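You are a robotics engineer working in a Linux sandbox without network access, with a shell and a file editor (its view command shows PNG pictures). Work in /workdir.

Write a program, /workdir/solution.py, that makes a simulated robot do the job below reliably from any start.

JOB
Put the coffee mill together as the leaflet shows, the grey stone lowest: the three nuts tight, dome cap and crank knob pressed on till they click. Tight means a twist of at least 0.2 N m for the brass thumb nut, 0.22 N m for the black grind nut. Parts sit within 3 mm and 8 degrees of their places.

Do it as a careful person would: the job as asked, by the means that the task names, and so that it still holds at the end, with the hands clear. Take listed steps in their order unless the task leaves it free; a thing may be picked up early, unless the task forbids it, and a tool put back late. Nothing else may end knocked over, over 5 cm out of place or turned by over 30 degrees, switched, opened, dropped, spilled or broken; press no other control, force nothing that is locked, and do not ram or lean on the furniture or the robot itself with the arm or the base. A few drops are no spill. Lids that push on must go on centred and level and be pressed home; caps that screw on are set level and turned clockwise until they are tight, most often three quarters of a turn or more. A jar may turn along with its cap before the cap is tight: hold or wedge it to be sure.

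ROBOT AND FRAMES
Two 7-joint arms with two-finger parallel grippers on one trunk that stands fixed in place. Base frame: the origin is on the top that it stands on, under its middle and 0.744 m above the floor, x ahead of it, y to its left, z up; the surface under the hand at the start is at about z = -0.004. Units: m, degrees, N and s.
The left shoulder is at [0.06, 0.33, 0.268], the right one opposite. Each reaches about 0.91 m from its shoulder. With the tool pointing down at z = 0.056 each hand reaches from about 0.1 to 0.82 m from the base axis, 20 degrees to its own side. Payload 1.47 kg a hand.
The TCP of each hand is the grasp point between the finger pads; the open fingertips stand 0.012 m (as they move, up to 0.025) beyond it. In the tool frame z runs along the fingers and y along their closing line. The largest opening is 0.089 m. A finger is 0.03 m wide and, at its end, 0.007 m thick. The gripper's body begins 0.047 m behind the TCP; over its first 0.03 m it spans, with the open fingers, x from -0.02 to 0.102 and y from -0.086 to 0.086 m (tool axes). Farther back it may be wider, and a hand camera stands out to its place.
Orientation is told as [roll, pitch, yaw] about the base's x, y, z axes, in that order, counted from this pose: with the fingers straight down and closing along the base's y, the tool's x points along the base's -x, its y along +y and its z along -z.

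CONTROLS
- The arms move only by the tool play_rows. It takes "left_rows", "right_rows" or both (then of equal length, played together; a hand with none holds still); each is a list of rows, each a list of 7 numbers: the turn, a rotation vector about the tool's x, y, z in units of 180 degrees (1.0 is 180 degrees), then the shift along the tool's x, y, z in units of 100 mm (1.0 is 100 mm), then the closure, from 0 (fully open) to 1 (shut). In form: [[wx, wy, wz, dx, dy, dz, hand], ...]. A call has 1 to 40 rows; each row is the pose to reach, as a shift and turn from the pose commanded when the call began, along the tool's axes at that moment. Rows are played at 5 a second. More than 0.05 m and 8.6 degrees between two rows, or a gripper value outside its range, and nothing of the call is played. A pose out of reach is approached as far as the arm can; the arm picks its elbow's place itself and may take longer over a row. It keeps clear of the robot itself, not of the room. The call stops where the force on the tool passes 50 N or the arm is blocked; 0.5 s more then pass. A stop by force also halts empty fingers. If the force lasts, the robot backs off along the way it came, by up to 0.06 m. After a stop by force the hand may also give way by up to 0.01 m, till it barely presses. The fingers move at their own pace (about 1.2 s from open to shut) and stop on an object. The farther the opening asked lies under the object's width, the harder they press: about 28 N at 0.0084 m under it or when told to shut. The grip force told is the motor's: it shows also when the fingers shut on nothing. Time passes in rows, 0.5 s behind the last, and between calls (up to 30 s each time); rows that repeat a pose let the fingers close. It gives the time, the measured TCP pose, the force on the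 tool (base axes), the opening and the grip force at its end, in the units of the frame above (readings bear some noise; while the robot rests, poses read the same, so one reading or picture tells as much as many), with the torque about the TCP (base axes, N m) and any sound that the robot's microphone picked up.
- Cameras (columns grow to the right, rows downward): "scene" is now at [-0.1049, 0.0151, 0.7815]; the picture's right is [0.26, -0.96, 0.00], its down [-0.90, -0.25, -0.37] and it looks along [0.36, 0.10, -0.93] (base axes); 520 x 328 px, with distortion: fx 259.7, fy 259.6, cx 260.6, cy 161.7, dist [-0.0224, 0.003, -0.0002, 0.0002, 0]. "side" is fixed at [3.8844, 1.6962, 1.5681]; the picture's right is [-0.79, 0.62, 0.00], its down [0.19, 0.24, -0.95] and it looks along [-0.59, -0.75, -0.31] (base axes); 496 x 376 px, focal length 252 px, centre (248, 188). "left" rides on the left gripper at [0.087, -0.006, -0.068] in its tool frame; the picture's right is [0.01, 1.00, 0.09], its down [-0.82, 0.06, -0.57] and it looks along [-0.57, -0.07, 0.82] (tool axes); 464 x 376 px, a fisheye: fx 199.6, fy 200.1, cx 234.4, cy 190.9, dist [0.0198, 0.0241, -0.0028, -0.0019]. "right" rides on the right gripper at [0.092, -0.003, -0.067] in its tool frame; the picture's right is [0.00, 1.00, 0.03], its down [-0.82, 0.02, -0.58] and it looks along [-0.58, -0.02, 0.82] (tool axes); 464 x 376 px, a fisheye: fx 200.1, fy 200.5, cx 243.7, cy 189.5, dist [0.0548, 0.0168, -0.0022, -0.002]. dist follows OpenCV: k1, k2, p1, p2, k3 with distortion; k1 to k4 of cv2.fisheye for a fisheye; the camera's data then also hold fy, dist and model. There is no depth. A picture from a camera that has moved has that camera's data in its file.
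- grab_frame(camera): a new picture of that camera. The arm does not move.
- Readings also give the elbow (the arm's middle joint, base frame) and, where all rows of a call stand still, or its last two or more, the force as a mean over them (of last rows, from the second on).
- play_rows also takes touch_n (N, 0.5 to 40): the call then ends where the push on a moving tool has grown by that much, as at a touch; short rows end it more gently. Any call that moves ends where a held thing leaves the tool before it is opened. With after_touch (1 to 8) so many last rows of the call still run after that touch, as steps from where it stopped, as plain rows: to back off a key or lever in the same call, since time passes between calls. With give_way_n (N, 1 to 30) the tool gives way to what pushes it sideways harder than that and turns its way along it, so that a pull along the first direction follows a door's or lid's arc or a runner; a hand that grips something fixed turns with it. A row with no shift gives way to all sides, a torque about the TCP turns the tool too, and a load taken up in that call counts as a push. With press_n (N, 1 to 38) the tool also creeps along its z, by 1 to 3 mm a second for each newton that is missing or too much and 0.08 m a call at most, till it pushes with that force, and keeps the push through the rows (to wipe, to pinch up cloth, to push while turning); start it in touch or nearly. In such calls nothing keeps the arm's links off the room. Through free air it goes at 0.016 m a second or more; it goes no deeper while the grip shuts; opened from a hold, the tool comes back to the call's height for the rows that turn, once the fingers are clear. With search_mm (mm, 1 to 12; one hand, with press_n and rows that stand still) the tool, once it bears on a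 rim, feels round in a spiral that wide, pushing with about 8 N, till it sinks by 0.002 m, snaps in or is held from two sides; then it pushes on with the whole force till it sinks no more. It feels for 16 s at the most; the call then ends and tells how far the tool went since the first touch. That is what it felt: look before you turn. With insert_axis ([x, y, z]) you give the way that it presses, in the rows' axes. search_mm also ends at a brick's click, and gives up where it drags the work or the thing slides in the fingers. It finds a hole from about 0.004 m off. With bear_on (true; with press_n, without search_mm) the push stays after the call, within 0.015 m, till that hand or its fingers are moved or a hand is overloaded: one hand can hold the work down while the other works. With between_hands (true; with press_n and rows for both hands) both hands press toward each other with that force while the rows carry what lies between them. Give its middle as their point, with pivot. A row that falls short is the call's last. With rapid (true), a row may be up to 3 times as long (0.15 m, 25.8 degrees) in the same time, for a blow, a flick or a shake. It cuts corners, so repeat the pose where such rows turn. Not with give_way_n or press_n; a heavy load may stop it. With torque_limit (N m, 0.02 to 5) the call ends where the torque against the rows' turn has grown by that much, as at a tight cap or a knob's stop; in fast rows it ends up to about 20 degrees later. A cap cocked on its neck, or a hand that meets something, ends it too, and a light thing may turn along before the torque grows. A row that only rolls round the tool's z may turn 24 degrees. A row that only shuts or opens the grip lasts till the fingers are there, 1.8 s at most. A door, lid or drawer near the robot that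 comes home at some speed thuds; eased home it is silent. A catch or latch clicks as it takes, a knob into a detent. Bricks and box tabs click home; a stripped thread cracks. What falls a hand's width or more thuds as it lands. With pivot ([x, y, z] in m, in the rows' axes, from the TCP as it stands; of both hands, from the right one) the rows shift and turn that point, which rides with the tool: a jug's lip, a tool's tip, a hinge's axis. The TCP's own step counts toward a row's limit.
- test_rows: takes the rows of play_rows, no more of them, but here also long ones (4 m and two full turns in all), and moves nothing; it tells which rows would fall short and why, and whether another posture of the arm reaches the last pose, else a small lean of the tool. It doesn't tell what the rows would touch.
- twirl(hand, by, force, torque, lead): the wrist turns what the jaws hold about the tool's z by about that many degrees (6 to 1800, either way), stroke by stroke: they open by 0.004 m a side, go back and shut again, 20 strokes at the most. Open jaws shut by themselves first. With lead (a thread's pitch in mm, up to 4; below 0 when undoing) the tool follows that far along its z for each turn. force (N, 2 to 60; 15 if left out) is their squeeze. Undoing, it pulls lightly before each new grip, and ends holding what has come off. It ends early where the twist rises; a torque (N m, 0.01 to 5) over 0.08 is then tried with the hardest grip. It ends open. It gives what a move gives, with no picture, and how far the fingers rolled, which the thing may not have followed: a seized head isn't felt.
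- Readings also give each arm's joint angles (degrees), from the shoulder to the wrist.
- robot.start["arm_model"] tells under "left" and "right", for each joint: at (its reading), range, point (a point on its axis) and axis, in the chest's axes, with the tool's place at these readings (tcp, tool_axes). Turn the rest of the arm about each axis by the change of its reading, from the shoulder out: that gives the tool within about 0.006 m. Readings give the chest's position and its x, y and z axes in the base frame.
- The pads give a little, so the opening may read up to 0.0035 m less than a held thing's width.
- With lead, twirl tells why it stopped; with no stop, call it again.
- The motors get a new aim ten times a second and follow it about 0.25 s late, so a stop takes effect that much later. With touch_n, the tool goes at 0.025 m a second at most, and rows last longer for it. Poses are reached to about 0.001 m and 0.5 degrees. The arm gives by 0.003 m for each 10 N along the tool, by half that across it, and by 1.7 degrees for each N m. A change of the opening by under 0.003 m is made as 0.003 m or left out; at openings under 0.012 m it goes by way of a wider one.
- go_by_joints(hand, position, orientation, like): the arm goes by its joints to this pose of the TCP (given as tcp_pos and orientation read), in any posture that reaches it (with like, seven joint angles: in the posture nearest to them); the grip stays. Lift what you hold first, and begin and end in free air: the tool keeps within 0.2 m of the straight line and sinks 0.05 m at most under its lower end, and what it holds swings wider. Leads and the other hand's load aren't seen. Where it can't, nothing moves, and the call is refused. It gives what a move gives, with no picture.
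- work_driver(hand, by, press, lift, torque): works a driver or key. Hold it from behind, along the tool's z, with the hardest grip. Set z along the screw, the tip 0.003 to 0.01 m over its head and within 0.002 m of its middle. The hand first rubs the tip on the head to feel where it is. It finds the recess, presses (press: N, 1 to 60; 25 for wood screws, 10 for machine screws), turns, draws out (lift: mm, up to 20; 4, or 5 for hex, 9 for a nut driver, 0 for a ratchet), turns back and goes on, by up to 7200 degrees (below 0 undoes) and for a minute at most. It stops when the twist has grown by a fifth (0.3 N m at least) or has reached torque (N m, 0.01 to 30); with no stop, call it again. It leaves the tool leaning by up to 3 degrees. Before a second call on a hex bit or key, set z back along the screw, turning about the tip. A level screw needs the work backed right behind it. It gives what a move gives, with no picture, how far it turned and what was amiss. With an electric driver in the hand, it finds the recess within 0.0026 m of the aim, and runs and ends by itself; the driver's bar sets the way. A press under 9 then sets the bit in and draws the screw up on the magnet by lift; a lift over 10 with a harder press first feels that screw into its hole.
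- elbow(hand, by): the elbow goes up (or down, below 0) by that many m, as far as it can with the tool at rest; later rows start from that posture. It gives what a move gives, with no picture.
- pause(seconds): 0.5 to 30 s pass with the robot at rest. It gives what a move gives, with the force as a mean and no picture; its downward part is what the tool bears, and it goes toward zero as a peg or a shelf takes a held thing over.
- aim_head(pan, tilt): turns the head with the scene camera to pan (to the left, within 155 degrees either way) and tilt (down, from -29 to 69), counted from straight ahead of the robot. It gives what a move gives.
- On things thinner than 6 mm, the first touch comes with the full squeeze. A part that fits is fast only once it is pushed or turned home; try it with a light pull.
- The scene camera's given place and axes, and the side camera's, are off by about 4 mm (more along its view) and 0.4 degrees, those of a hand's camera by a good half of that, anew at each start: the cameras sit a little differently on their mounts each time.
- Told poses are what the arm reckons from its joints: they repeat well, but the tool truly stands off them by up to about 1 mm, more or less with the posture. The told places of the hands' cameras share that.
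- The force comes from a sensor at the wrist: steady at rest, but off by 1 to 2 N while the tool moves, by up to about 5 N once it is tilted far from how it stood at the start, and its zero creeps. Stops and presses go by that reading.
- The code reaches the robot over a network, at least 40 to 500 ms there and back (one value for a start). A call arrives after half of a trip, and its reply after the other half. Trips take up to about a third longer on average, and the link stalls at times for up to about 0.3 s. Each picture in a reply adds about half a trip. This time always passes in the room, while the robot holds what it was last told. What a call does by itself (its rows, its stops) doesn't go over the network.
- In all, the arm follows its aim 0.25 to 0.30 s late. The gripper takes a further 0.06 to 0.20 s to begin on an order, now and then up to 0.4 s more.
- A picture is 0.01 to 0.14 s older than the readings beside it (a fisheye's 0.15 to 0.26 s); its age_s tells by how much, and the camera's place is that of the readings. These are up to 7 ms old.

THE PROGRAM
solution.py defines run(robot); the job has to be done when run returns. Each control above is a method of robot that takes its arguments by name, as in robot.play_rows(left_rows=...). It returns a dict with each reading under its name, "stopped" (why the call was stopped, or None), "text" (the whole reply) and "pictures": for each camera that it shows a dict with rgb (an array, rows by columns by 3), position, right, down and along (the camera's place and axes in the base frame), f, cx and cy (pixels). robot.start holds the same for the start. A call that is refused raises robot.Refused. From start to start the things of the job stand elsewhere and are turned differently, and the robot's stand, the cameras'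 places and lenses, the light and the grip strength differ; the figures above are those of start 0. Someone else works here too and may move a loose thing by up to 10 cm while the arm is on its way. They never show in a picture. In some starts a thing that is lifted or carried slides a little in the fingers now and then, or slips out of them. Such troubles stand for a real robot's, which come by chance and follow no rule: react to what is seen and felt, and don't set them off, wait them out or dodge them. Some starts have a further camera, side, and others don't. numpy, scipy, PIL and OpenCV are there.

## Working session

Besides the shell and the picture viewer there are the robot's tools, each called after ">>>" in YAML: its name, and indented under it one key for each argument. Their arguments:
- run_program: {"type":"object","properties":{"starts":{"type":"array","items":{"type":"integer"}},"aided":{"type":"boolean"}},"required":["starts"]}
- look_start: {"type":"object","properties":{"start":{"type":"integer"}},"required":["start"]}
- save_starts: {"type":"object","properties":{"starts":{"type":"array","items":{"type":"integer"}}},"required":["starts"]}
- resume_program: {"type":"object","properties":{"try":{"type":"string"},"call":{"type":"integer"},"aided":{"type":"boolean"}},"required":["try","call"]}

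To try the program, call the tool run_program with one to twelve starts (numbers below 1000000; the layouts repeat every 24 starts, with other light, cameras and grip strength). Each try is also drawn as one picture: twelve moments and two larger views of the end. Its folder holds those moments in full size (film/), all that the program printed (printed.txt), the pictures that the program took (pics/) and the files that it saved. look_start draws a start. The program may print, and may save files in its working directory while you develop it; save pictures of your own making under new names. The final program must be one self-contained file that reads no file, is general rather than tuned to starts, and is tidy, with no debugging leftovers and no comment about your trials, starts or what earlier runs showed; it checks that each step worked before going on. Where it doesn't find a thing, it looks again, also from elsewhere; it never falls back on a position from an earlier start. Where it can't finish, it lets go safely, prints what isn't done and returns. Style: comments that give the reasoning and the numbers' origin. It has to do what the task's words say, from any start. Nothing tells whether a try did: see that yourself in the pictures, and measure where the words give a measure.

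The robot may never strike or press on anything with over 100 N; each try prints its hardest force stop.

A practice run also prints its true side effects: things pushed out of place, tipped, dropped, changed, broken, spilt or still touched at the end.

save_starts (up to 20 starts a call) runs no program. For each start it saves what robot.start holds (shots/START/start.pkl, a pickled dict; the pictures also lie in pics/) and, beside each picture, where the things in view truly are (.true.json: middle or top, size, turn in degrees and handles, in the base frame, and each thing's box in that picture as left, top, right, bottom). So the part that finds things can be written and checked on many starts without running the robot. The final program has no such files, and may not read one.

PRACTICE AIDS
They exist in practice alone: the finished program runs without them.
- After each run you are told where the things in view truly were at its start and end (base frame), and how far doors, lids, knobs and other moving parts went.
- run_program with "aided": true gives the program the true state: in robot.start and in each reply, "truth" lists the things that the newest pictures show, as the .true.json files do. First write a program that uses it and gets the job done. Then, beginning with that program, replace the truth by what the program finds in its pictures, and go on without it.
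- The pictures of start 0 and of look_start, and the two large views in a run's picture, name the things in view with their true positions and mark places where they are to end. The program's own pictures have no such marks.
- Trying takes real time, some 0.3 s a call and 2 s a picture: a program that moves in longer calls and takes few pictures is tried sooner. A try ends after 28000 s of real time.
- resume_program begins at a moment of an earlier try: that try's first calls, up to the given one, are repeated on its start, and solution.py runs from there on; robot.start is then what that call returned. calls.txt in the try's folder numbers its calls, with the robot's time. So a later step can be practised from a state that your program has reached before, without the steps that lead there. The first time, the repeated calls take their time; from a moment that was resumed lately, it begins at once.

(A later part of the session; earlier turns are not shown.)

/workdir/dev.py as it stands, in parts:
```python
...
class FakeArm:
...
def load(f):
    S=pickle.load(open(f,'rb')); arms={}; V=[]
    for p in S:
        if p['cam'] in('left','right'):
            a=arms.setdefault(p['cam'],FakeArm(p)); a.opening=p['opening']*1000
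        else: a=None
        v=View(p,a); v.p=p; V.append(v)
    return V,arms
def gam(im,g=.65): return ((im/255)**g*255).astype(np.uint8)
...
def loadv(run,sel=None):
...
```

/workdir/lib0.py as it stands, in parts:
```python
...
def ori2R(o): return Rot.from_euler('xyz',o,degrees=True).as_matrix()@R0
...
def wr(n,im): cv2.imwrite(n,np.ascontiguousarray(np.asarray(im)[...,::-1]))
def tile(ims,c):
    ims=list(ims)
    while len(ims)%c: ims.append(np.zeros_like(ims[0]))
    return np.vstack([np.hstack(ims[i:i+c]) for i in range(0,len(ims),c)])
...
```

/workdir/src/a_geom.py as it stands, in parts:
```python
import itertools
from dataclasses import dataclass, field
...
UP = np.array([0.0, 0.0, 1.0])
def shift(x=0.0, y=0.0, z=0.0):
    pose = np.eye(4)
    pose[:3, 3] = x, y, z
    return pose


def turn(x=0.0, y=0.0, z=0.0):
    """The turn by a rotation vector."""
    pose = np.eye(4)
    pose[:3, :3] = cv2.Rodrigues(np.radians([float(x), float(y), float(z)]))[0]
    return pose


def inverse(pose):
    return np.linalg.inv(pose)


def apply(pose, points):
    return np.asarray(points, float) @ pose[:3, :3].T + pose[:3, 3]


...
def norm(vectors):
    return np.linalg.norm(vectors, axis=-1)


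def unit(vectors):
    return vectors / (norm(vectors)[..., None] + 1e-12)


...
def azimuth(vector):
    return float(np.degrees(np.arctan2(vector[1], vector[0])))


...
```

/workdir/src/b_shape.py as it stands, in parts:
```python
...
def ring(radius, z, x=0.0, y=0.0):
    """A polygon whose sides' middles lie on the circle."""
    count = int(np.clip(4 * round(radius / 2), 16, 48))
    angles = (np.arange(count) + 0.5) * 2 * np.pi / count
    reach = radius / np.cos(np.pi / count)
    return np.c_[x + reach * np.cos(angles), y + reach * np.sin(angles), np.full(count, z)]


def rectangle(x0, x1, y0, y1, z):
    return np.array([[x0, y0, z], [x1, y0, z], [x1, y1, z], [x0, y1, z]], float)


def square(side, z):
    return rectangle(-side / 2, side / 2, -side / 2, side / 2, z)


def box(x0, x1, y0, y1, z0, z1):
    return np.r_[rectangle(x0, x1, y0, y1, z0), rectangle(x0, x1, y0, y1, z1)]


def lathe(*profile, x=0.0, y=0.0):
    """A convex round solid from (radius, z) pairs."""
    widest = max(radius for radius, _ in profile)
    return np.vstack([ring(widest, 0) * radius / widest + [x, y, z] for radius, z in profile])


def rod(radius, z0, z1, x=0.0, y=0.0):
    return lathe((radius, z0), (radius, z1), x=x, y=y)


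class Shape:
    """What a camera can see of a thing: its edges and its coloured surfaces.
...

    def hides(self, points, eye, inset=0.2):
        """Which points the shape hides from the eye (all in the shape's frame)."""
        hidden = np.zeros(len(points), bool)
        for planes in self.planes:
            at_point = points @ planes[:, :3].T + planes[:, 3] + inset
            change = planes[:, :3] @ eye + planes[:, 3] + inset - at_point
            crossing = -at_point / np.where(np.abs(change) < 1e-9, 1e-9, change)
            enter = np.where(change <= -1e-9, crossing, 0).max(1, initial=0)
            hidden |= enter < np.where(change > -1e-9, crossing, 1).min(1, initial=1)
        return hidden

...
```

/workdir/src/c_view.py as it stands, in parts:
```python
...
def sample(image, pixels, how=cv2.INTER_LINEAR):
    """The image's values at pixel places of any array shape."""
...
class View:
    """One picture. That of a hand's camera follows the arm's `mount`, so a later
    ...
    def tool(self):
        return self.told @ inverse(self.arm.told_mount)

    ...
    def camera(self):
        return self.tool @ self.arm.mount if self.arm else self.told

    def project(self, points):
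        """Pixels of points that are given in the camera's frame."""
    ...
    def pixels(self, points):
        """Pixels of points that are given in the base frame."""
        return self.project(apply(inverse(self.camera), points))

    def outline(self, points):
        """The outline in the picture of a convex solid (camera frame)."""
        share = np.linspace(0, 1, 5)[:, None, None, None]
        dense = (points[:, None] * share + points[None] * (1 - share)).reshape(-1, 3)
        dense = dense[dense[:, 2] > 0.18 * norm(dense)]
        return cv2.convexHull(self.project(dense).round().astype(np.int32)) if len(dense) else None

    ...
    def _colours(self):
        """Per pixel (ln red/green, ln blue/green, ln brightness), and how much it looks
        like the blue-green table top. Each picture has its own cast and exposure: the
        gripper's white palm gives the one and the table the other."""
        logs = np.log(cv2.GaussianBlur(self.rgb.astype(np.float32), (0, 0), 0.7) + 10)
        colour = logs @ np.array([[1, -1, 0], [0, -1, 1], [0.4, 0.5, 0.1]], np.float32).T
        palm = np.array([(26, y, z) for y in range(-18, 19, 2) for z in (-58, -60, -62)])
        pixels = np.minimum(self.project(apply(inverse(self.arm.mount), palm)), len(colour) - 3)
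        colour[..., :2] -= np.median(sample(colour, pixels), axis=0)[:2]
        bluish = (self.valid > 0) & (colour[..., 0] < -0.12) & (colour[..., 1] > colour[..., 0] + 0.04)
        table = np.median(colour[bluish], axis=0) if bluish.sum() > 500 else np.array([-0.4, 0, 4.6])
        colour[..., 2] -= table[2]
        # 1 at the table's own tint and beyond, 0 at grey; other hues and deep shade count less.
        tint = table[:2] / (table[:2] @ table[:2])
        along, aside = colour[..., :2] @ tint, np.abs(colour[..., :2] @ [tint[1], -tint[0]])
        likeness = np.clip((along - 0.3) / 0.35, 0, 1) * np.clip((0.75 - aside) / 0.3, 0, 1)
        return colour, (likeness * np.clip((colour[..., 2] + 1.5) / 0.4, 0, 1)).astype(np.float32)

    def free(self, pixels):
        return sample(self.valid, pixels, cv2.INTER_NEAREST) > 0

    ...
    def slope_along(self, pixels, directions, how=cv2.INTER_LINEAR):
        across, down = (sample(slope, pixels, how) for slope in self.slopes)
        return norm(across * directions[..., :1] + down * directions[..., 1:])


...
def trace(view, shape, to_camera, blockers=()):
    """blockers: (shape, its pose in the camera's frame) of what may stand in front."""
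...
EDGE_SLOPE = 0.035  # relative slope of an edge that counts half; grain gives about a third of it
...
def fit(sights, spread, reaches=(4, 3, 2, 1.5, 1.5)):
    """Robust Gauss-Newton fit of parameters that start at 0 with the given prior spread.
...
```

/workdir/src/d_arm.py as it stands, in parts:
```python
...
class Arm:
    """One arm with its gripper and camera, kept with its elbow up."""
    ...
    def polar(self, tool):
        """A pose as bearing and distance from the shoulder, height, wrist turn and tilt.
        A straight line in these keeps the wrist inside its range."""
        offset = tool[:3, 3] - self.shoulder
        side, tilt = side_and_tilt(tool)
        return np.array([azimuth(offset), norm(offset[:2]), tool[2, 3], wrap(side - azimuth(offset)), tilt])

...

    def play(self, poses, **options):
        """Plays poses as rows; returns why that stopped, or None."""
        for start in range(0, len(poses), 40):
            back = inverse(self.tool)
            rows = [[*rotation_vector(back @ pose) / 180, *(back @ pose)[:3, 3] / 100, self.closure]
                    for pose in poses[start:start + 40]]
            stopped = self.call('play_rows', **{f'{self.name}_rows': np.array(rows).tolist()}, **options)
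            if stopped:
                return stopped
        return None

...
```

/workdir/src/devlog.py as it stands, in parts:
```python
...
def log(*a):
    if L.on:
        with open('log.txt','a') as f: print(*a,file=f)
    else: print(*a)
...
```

View /workdir/v/a.png

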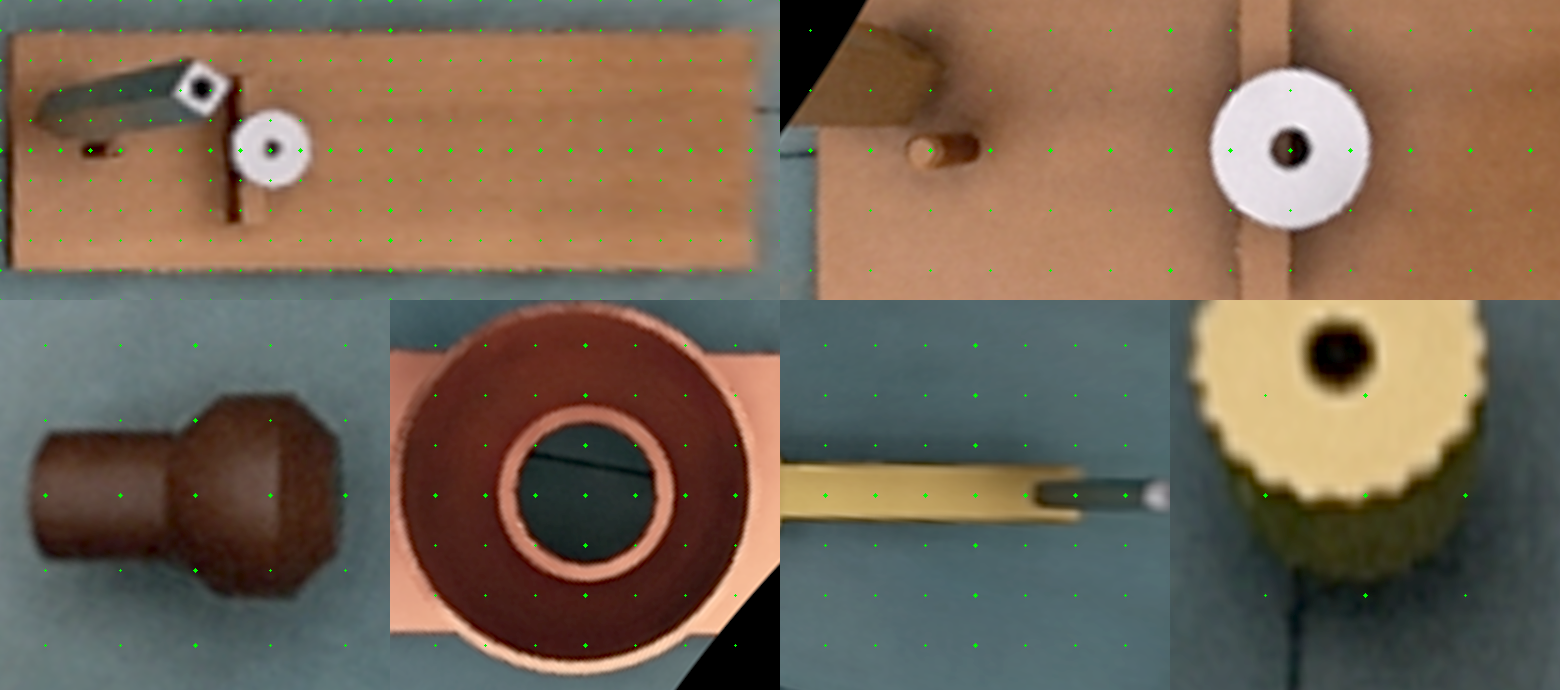

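```bash
cd /workdir; cat >> dev.py <<'E'
def plane(v,P,w,h,res,grid=10):
    a=np.arange(-w/2,w/2-1e-6,res); b=np.arange(-h/2,h/2-1e-6,res); X=np.stack(np.broadcast_arrays(a[None],-b[:,None],0),-1)
    im=gam(sample(v.rgb,v.pixels(apply(P,X)),cv2.INTER_CUBIC)).copy()
    if grid:
      for x in range(-400,401,grid):
        for y in range(-400,401,grid): cv2.circle(im,(int((x+w/2)/res),int((y+h/2)/res)),1 if x*y else 2,(0,255,0),-1)
    return im
E
python3 -c "
from dev import *
import glob
f=open('runs/008_start4/views.pkl','rb')
import dev; g=glob.glob; glob.glob=lambda p:['runs/008_start4/views.pkl']
V,arms=loadv(8)
r=[plane(V[4],shift(0,0,0),260,260,2/3,20),plane(V[4],shift(60,330,0),260,260,2/3,20),plane(V[13],shift(0,0,200)@turn(x=90),520,520,4/3,50),plane(V[7],shift(60,330,100)@turn(x=90),260,260,2/3,20)]
r2=[cv2.resize(np.repeat((v.table*200*v.valid+50*v.valid).astype(np.uint8)[...,None],3,2)//2+v.rgb//2,(390,316)) for v in (V[1],V[3],V[5],V[10])]
wr('v/a.png',np.vstack([np.hstack(r),np.hstack(r2)]))"
```

```text
(no output)
```

View /workdir/v/a.png

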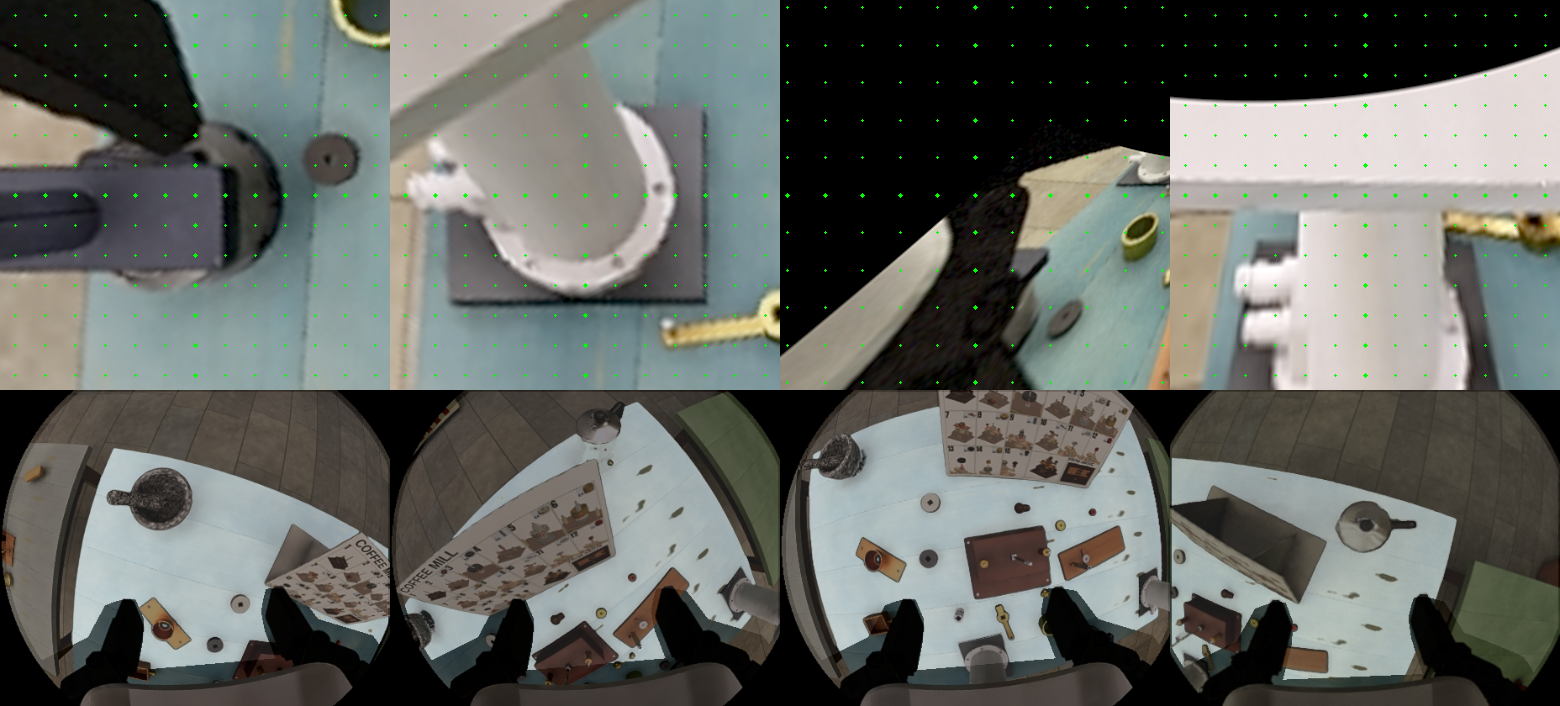

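```bash
cd /workdir; python3 -c "
from dev import *
ims=[]
for i in list(range(24))+[24,28,37,52,61,1013]:
    s=pickle.load(open(f'shots/{i}/start.pkl','rb'))
    for h in('left','right'):
        p=dict(s['pictures'][h]); p['R']=lib0.ori2R(s[h+'_orientation']); p['tcp']=np.array(s[h+'_tcp_pos'])
        v=View(p,FakeArm(p)); im=v.rgb.copy()
        for q in v.project(apply(inverse(v.arm.mount),[(26,y,z) for y in (-18,0,18) for z in (-55,-62,-66)])): cv2.circle(im,tuple(q.astype(int)),4,(255,0,0),-1)
        ims.append(cv2.resize(im[170:],(156,70),interpolation=cv2.INTER_AREA))
wr('v/a.png',tile(ims,10))"
```

```text
(no output)
```

View /workdir/v/a.png

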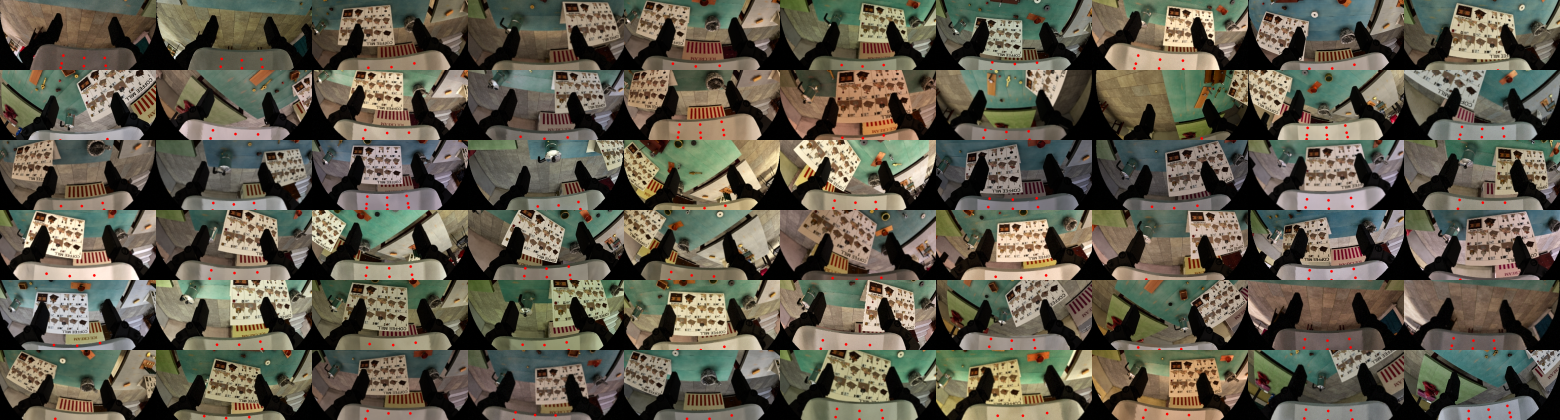

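```bash
cd /workdir; python3 - <<'E'
s=open('src/c_view.py').read()
s=s.replace("for z in (-58, -60, -62)])","for z in (-56, -58, -60)])")
s=s.replace("pixels = np.minimum(self.project(apply(inverse(self.arm.mount), palm)), len(colour) - 3)","pixels = self.project(apply(inverse(self.arm.mount), palm))\n        pixels[:, 1] = np.minimum(pixels[:, 1], len(colour) - 3)")
s+='''

def edge_support(view, found):
    """How well the picture's edges run along the traced ones (-1 to 1), for each of them."""
    across = view.slope_along(found.pixels, found.normals) ** 2
    along = view.slope_along(found.pixels, found.normals[:, ::-1] * [1, -1]) ** 2
    return (across - along) / (across + along + EDGE_SLOPE ** 2)
'''
open('src/c_view.py','w').write(s)
s=open('src/b_shape.py').read()
s=s.replace('''    def hides(self''','''    def scaled(self, factor):
        other = copy.copy(self)
        other.corners = [points * factor for points in self.corners]
        other.planes = [planes * [1, 1, 1, factor] for planes in self.planes]
        for name in ('edge', 'length', 'skin', 'points'):
            setattr(other, name, getattr(self, name) * factor)
        return other

    def hides(self''')
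open('src/b_shape.py','w').write(s)
s=open('src/a_geom.py').read()
s=s.replace("import itertools","import copy\nimport itertools")
open('src/a_geom.py','w').write(s)
s=open('src/d_arm.py').read()
s=s.replace('''    def play(self''','''    def posture(self, tool):
        """The elbow and wrist that go with a tool pose, and the last joint's angle;
        None where the arm does not reach the pose with its elbow up."""
        axis = tool[:3, 2]
        hub = tool[:3, 3] - self.HAND * axis - self.shoulder
        ahead = forearm = unit(hub * [1, 1, 0])
        for _ in range(5):  # the wrist's offset lies in the plane of forearm and tool
            offset = unit(forearm - (forearm @ axis) * axis + 0.1 * (ahead - (ahead @ axis) * axis))
            wrist = hub - self.WRIST_OFFSET * offset
            span = norm(wrist)
            if not 150 < span < 638 or wrist @ ahead < 90 or offset @ (ahead + UP / 2) < 0.3:
                return None  # folded up (139 mm), stretched (649 mm) or flipped over
            along = (span ** 2 + self.UPPER_ARM ** 2 - self.FOREARM ** 2) / (2 * span)
            hinge = unit(np.cross(UP, wrist))
            elbow = unit(wrist) * along + np.cross(unit(wrist), hinge) * np.sqrt(self.UPPER_ARM ** 2 - along ** 2)
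            forearm = turn(*hinge * self.FOREARM_BEND * -1)[:3, :3] @ unit(wrist - elbow)
        roll = np.degrees(np.arctan2(offset @ tool[:3, 1], offset @ tool[:3, 0]))
        return elbow + self.shoulder, wrist + self.shoulder, roll

    def reaches(self, tool, spare=0.0):
        """Whether the pose is in reach with that much wrist turn to spare either way."""
        posture = self.posture(tool)
        bearing, _, _, twist, _ = self.polar(tool)
        return posture is not None and max(abs(posture[2]), abs(twist)) < 160 - spare and abs(bearing) < 170

    def play(self''')
open('src/d_arm.py','w').write(s)
E
cat > src/e_parts.py <<'E'
from d_arm import *  # DEV

# ----------------------------------------------------------------------------
# The mill and its parts. Sizes were measured in close pictures; all of them share
# one scale factor, which is found anew on the mill's body.
# ----------------------------------------------------------------------------

# The mill's frame: on the table under the spindle, x to the right and y to the back
# as seen from the drawer's side.
PLATE, DECK, BOSS_TOP, PILLAR_TOP, STUD_TOP, SPINDLE_TOP = 8, 60, 76, 96.3, 113.6, 192
STUD_X, FRONT = 68, -49.5


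def on_front(half_width, z0, z1):
    return np.array([[-half_width, FRONT, z0], [half_width, FRONT, z0],
                     [half_width, FRONT, z1], [-half_width, FRONT, z1]])


BODY = Shape(
    [(box(-105, 105, -100, 60, 0, PLATE), 'dark'), (box(-84.8, 84.8, FRONT, -FRONT, PLATE, DECK), 'dark'),
     (box(-5.5, 5.5, -5.5, 5.5, DECK, BOSS_TOP), None), (rod(2.5, BOSS_TOP, SPINDLE_TOP), None)]
    + [(rod(7.9, DECK, PILLAR_TOP, x), None) for x in (STUD_X, -STUD_X)]
    + [(rod(2.2, PILLAR_TOP, STUD_TOP, x), None) for x in (STUD_X, -STUD_X)],
    [(on_front(55.6, 44.9, 57.4), None), (on_front(29.3, PLATE, 44.8), None)]
    + [(ring(2.9, 9.7, x, y), None) for x in (96, -96) for y in (48, -88)], spacing=4)

BOARD = Shape([(box(-125, 125, -40, 40, 0, 8), 'wood'), (box(-53, -45, -24, 24, 8, 16), 'wood'),
               (rod(2.3, 8, 26, x=-100), 'wood')], spacing=6)


def flat(outline):
    """The same mark, facing down."""
    return outline[::-1]


def bored(solids, hole, height, spacing=2.0):
    """A shape with a hole through it, given by its outline at z = 0."""
    return Shape(solids, [(hole + UP * height, 'hole'), (flat(hole), 'hole')], spacing)


def drawer_knob(points):
    return apply(shift(z=19) @ turn(x=90), points)


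@dataclass(eq=False)
class Kind:
    """A sort of part. Its frame is at its foot, on the axis that it is mounted by."""
    name: str
    shape: Shape
    width: float  # where the fingers take it
    height: float
    period: float  # the turn about z after which it looks the same; 0 for a round part
    rests: tuple = (0,)  # the angles about its y at which it can lie still, the usual one first

    def scaled(self, factor):
        return Kind(self.name, self.shape.scaled(factor), self.width * factor, self.height * factor,
                    self.period, self.rests)

    def resting(self, rest):
        """Its pose when it lies with its middle over the origin of a level surface."""
        pose = turn(y=rest) @ shift(z=-self.height / 2)
        return shift(z=-apply(pose, self.shape.points)[:, 2].min()) @ pose


KINDS = (
    Kind('drawer', Shape([(box(-28.2, 28.2, -38.3, 38.3, 0, 33), 'wood'),
                          (drawer_knob(rod(3.5, 38.3, 48)), None),
                          (drawer_knob(lathe((3.5, 46.5), (8, 50), (8, 55), (4, 58.3))), 'brass')],
                         [(rectangle(-24.3, 24.3, -34.4, 34.4, 33), 'wood')], 3), 56.4, 33, 360),
    Kind('grey stone', bored([(rod(24.1, 0, 16), 'grey')], square(12.6, 0), 16), 48.2, 16, 90),
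    Kind('sleeve', bored([(box(-5.6, 5.6, -5.6, 5.6, 0, 77), 'steel')], ring(3.1, 0), 77),
         11.5, 77, 90, (0, 90)),
    Kind('white stone', bored([(rod(24.1, 0, 16), 'white')], square(12.6, 0), 16), 48.2, 16, 90),
    Kind('casing', Shape([(rod(28.6, 0, 36), 'brass')], [(ring(24.9, 36), None)]), 57.2, 36, 0, (0, 90)),
    Kind('hopper', Shape([(box(-80.2, 80.2, -28.5, 28.5, 0, 2.5), 'copper'),
                          (lathe((20, 2.5), (25.3, 19), (28.2, 36)), 'copper')],
                         [(ring(26.3, 36), None)] + [(ring(3.9, 2.5, x), None) for x in (STUD_X, -STUD_X)]),
         56.4, 36, 180),
    Kind('thumb nut', bored([(rod(8, 0, 4), None), (rod(12.2, 4, 15), 'brass')], ring(3, 0), 15),
         24.8, 15, 0, (0, 90, 180)),
    Kind('worm', bored([(rod(10.6, 0, 48), 'steel')], square(12.6, 0), 48), 21.2, 48, 90, (0, 90)),
    Kind('crank', bored([(rod(15.1, 0, 14), 'brass'), (box(-35.9, -12, -7.3, 7.3, 0, 12), 'brass'),
                         (box(12, 83, -5.1, 5.1, 0, 6.5), 'brass'), (rod(2.8, 6.5, 21, x=76), None)],
                        square(12.6, 0), 14), 30.2, 14, 360),
    Kind('washer', Shape([(rod(12, 0, 3), 'steel')], [(ring(3.1, 3), None)], 2), 24, 3, 0),
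    Kind('spacer', bored([(rod(8, 0, 12), 'red')], ring(3.1, 0), 12), 16, 12, 0, (0, 90)),
    Kind('grind nut', bored([(rod(17.6, 0, 13), 'black')], ring(3.1, 0), 13), 35.8, 13, 0, (0, 90)),
    Kind('cap', Shape([(lathe((7.9, 0), (7.9, 12), (4, 16)), 'brass')], [(flat(ring(3, 0)), 'hole')], 2),
         16, 16, 0, (0, 90, 180)),
    Kind('knob', Shape([(rod(8.5, 0, 18), 'dark'), (lathe((8.5, 18), (14, 25), (14, 32), (7, 38)), 'dark')],
                       [(flat(ring(3, 0)), 'hole')], 2), 28, 38, 0, (78, 0, 180)),
)
E
cat > src/f_scene.py <<'E'
from e_parts import *  # DEV

# ----------------------------------------------------------------------------
# Finding the mill, the board and the parts
# ----------------------------------------------------------------------------

AREA = np.array([[-400.0, -1000.0], [1100.0, 1000.0]])  # all that the arms can come near


def grid(cell, z=0.0):
    x, y = np.meshgrid(*(np.arange(low, high, cell) for low, high in AREA.T), indexing='ij')
    return np.stack([x, y, np.full_like(x, z)], axis=-1).astype(np.float32)


def mosaic(views, points, value):
    """The mean over the views of value(view), an image, at the points; near views count most."""
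    total, weights = 0.0, 1e-6
    for view in views:
        pixels = view.pixels(points)
        weight = view.free(pixels) * (300 / norm(points - view.camera[:3, 3])) ** 4
        total, weights = total + weight * sample(value(view), pixels), weights + weight
    return total / weights


def outline_support(views, shape, pose):
    traces = [(view, trace(view, shape, inverse(view.camera) @ pose)) for view in views]
    return (sum(edge_support(view, found) @ found.weights for view, found in traces)
            / (sum(found.weights.sum() for _, found in traces) + 5))


def nearest_views(views, point, count):
    showing = [view for view in views if view.free(view.pixels(point[None]))[0]]
    return sorted(showing, key=lambda view: norm(view.camera[:3, 3] - point))[:count]


def zoom(factor):
    return np.diag([factor, factor, factor, 1.0])


def find_slab(views, shape, likeness, table_z, spread):
    """Finds a shape whose first solid is a big flat slab: first as a rectangle of the right
    colour in a rim of table, then by its edges. Returns (support, pose, scale)."""
    cell = 5.0
    points = grid(cell, table_z + PLATE)
    inside, around = mosaic(views, points, likeness), mosaic(views, points, lambda view: view.table)
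    low, high = shape.corners[0].min(0), shape.corners[0].max(0)
    offsets = np.stack(np.mgrid[-32:33, -32:33, :1], axis=-1)[:, :, 0] * cell
    maps = []
    for yaw in range(0, 180, 4):
        outside = (np.abs(apply(turn(z=-yaw), offsets)) - (high - low) / 2)[..., :2].max(-1)
        core, rim = outside < 0, (outside > 3) & (outside < 22)
        core, rim = core / core.sum(), rim / rim.sum()
        maps.append(cv2.filter2D(inside, -1, core) + cv2.filter2D(around, -1, rim / 2 - core))
    best, yaws, results = np.max(maps, axis=0), np.argmax(maps, axis=0) * 4, []
    for _ in range(2):
        peak = np.unravel_index(best.argmax(), best.shape)
        best[norm(points - points[peak]) < 80] = -9
        near = nearest_views(views, points[peak], 5)
        for flip in (0, 180):
            guess = shift(*points[peak][:2], table_z) @ turn(z=yaws[peak] + flip)

            def posed(q):
                return shift(*q[:3]) @ guess @ turn(z=q[3]) @ zoom(1 + q[4]) @ shift(*-(low + high)[:2] / 2)

            q, _ = fit(lambda q: [(view, shape, inverse(view.camera) @ posed(q), ()) for view in near],
                       spread, (9, 7, 6, 5, 4, 3, 2, 2))
            results.append((outline_support(near, shape, posed(q)), posed(q) @ zoom(1 / (1 + q[4])), 1 + q[4]))
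    log('slab', [round(r[0], 2) for r in results])  # DEV
    return max(results, key=lambda result: result[0])


def find_mill(views):
    def dark_wood(view):
        return ((view.colour[..., 0] > -0.05) & (view.colour[..., 2] < -0.05)).astype(np.float32)
    return find_slab(views, BODY, dark_wood, -4.0, (15, 15, 4, 5, 0.04))


def calibrate(views, arms, mill, scale):
    """Fits the mill's pose and size together with the mounts of the hands' cameras.
    Each arm gets its own pose of the mill, as each stands off its told pose in its own way.
    Returns those poses and the scale."""
    def posed(q):
        poses = {}
        for arm, own in zip(arms, np.split(q[5:], len(arms))):
            arm.mount = arm.told_mount @ shift(*own[:3]) @ turn(*own[3:6])
            poses[arm] = mill @ shift(*q[:3] + own[6:9]) @ turn(*own[9:] + UP * q[3])
        return poses

    def sights(q):
        poses = posed(q)
        return [(view, BODY, inverse(view.camera) @ poses[view.arm] @ zoom(scale + q[4]), ()) for view in views]

    q, errors = fit(sights, [5, 5, 5, 2, 0.02] + ([3, 3, 4] + [0.3] * 3 + [0.6] * 3 + [0.1] * 3) * len(arms),
                    (7, 5, 4, 3, 2, 1.5, 1.5))
    log('calibrate', q[:5], q[5:].reshape(-1, 12), errors[:17])  # DEV
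    return posed(q), scale + q[4]
E
cat > t6.py <<'E'
from dev import *
from f_scene import *
import glob
for st in (0,4):
    glob.glob=lambda p:[f'runs/008_start{st}/views.pkl']
    t=time.time(); V,arms=loadv(8); print(time.time()-t)
    s,M,k=find_mill(V); print(s,M[:3,3],azimuth(M[:3,0]),k,time.time()-t)
    P,k=calibrate([v for v in V if norm(v.camera[:2,3]-M[:2,3])<400],list(arms.values()),M,k); print(k,[p[:3,3] for p in P.values()],time.time()-t)
import re
a=Arm.__new__(Arm); a.shoulder=np.array([60,330,268.])
for l in open('runs/008_start4/log.txt'):
    if 'left_rows' in l:
        p=np.fromstring(re.search(r' p\[(.*?)\]',l)[1],sep=' '); o=np.fromstring(re.search(r' o\[(.*?)\]',l)[1],sep=' ')
        T=shift(*p)@turn(z=o[2])@turn(y=o[1])@turn(x=o[0])@turn(y=180); e,w,r=a.posture(T)
        f=turn(*unit(np.cross(UP,w-a.shoulder))*-12.75)[:3,:3]@unit(w-e)
        print(e,round(r),round(np.degrees(np.arccos(f@T[:3,2]))),l[l.index(' j['):].strip())
E
python3 t6.py
```

```text
0.2584691047668457
slab [np.float64(0.47), np.float64(0.26), 0.0, 0.0]
0.4668363397975992 [191.27 148.29  -7.13] 86.38731727991157 1.0498346630459392 1.4657227993011475
calibrate [ 2.3   3.4  -0.72 -0.64  0.01] [[-2.64  1.65  0.51 -0.02 -0.1   0.02 -0.03  0.1  -0.01  0.04 -0.02 -0.  ]
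 [-1.02  2.41  0.69 -0.21 -0.15  0.04  0.06 -0.05 -0.    0.04  0.04  0.  ]] [0.64 0.66 2.49 0.11 0.   0.97 1.06 2.46 0.12 0.09 0.12 0.59 0.59 0.6  0.08 0.09 0.1 ]
1.061608604435672 [array([187.91, 150.77,  -7.86]), array([188.07, 150.86,  -7.85])] 1.6018660068511963
0.22216510772705078
slab [np.float64(0.31), np.float64(0.64), np.float64(0.1), np.float64(0.13)]
0.6413405791245135 [352.16 197.78 -11.38] -94.32920726334945 0.9923483753983041 1.4377052783966064
calibrate [-0.96 -0.67  0.81  0.06 -0.  ] [[-1.66 -0.6   2.19 -0.33 -0.04  0.26  0.04  0.13  0.04  0.01  0.05  0.02]
 [-0.05 -0.68 -1.59 -0.4  -0.03  0.18 -0.05 -0.13 -0.03  0.04 -0.01 -0.02]] [0.54 0.59 2.46 0.08 0.   0.43 0.36 2.48 0.06 0.05 0.02 0.55 0.57 0.6  0.06 0.06 0.08]
0.9910896344233665 [array([351.69, 198.74, -10.52]), array([351.44, 198.85, -10.6 ])] 1.6485731601715088
[-35.21 290.57 547.29] 158 119 j[-51, -33, 19, 116, 10, 95, 146]
[ 62.6  337.28 565.6 ] 0 119 j[-44, -10, -23, 95, -4, 94, 3]
[101.67 370.08 560.03] 0 73 j[-31, 1, -13, 106, 0, 48, 0]
[114.72 345.59 560.21] 0 73 j[-16, 1, 0, 107, 0, 47, 0]
[115.24 318.42 560.3 ] 0 73 j[-2, 1, 14, 106, 0, 48, 0]
[105.38 294.49 560.07] 0 74 j[12, 1, 26, 106, -1, 48, 1]
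[-56.36 517.36 467.96] 0 87 j[32, -61, 16, 150, 22, 66, -20]
[-155.14  368.08  470.21] 0 88 j[1, -58, 6, 150, 8, 63, -6]
[-108.15  187.59  468.18] 0 88 j[-30, -58, -6, 150, -8, 63, 8]
[ 58.02 111.89 470.61] 0 87 j[-61, -61, -17, 149, -24, 67, 22]
[ 62.33 336.54 565.62] 0 120 j[-42, -10, -25, 95, -4, 94, 3]
```

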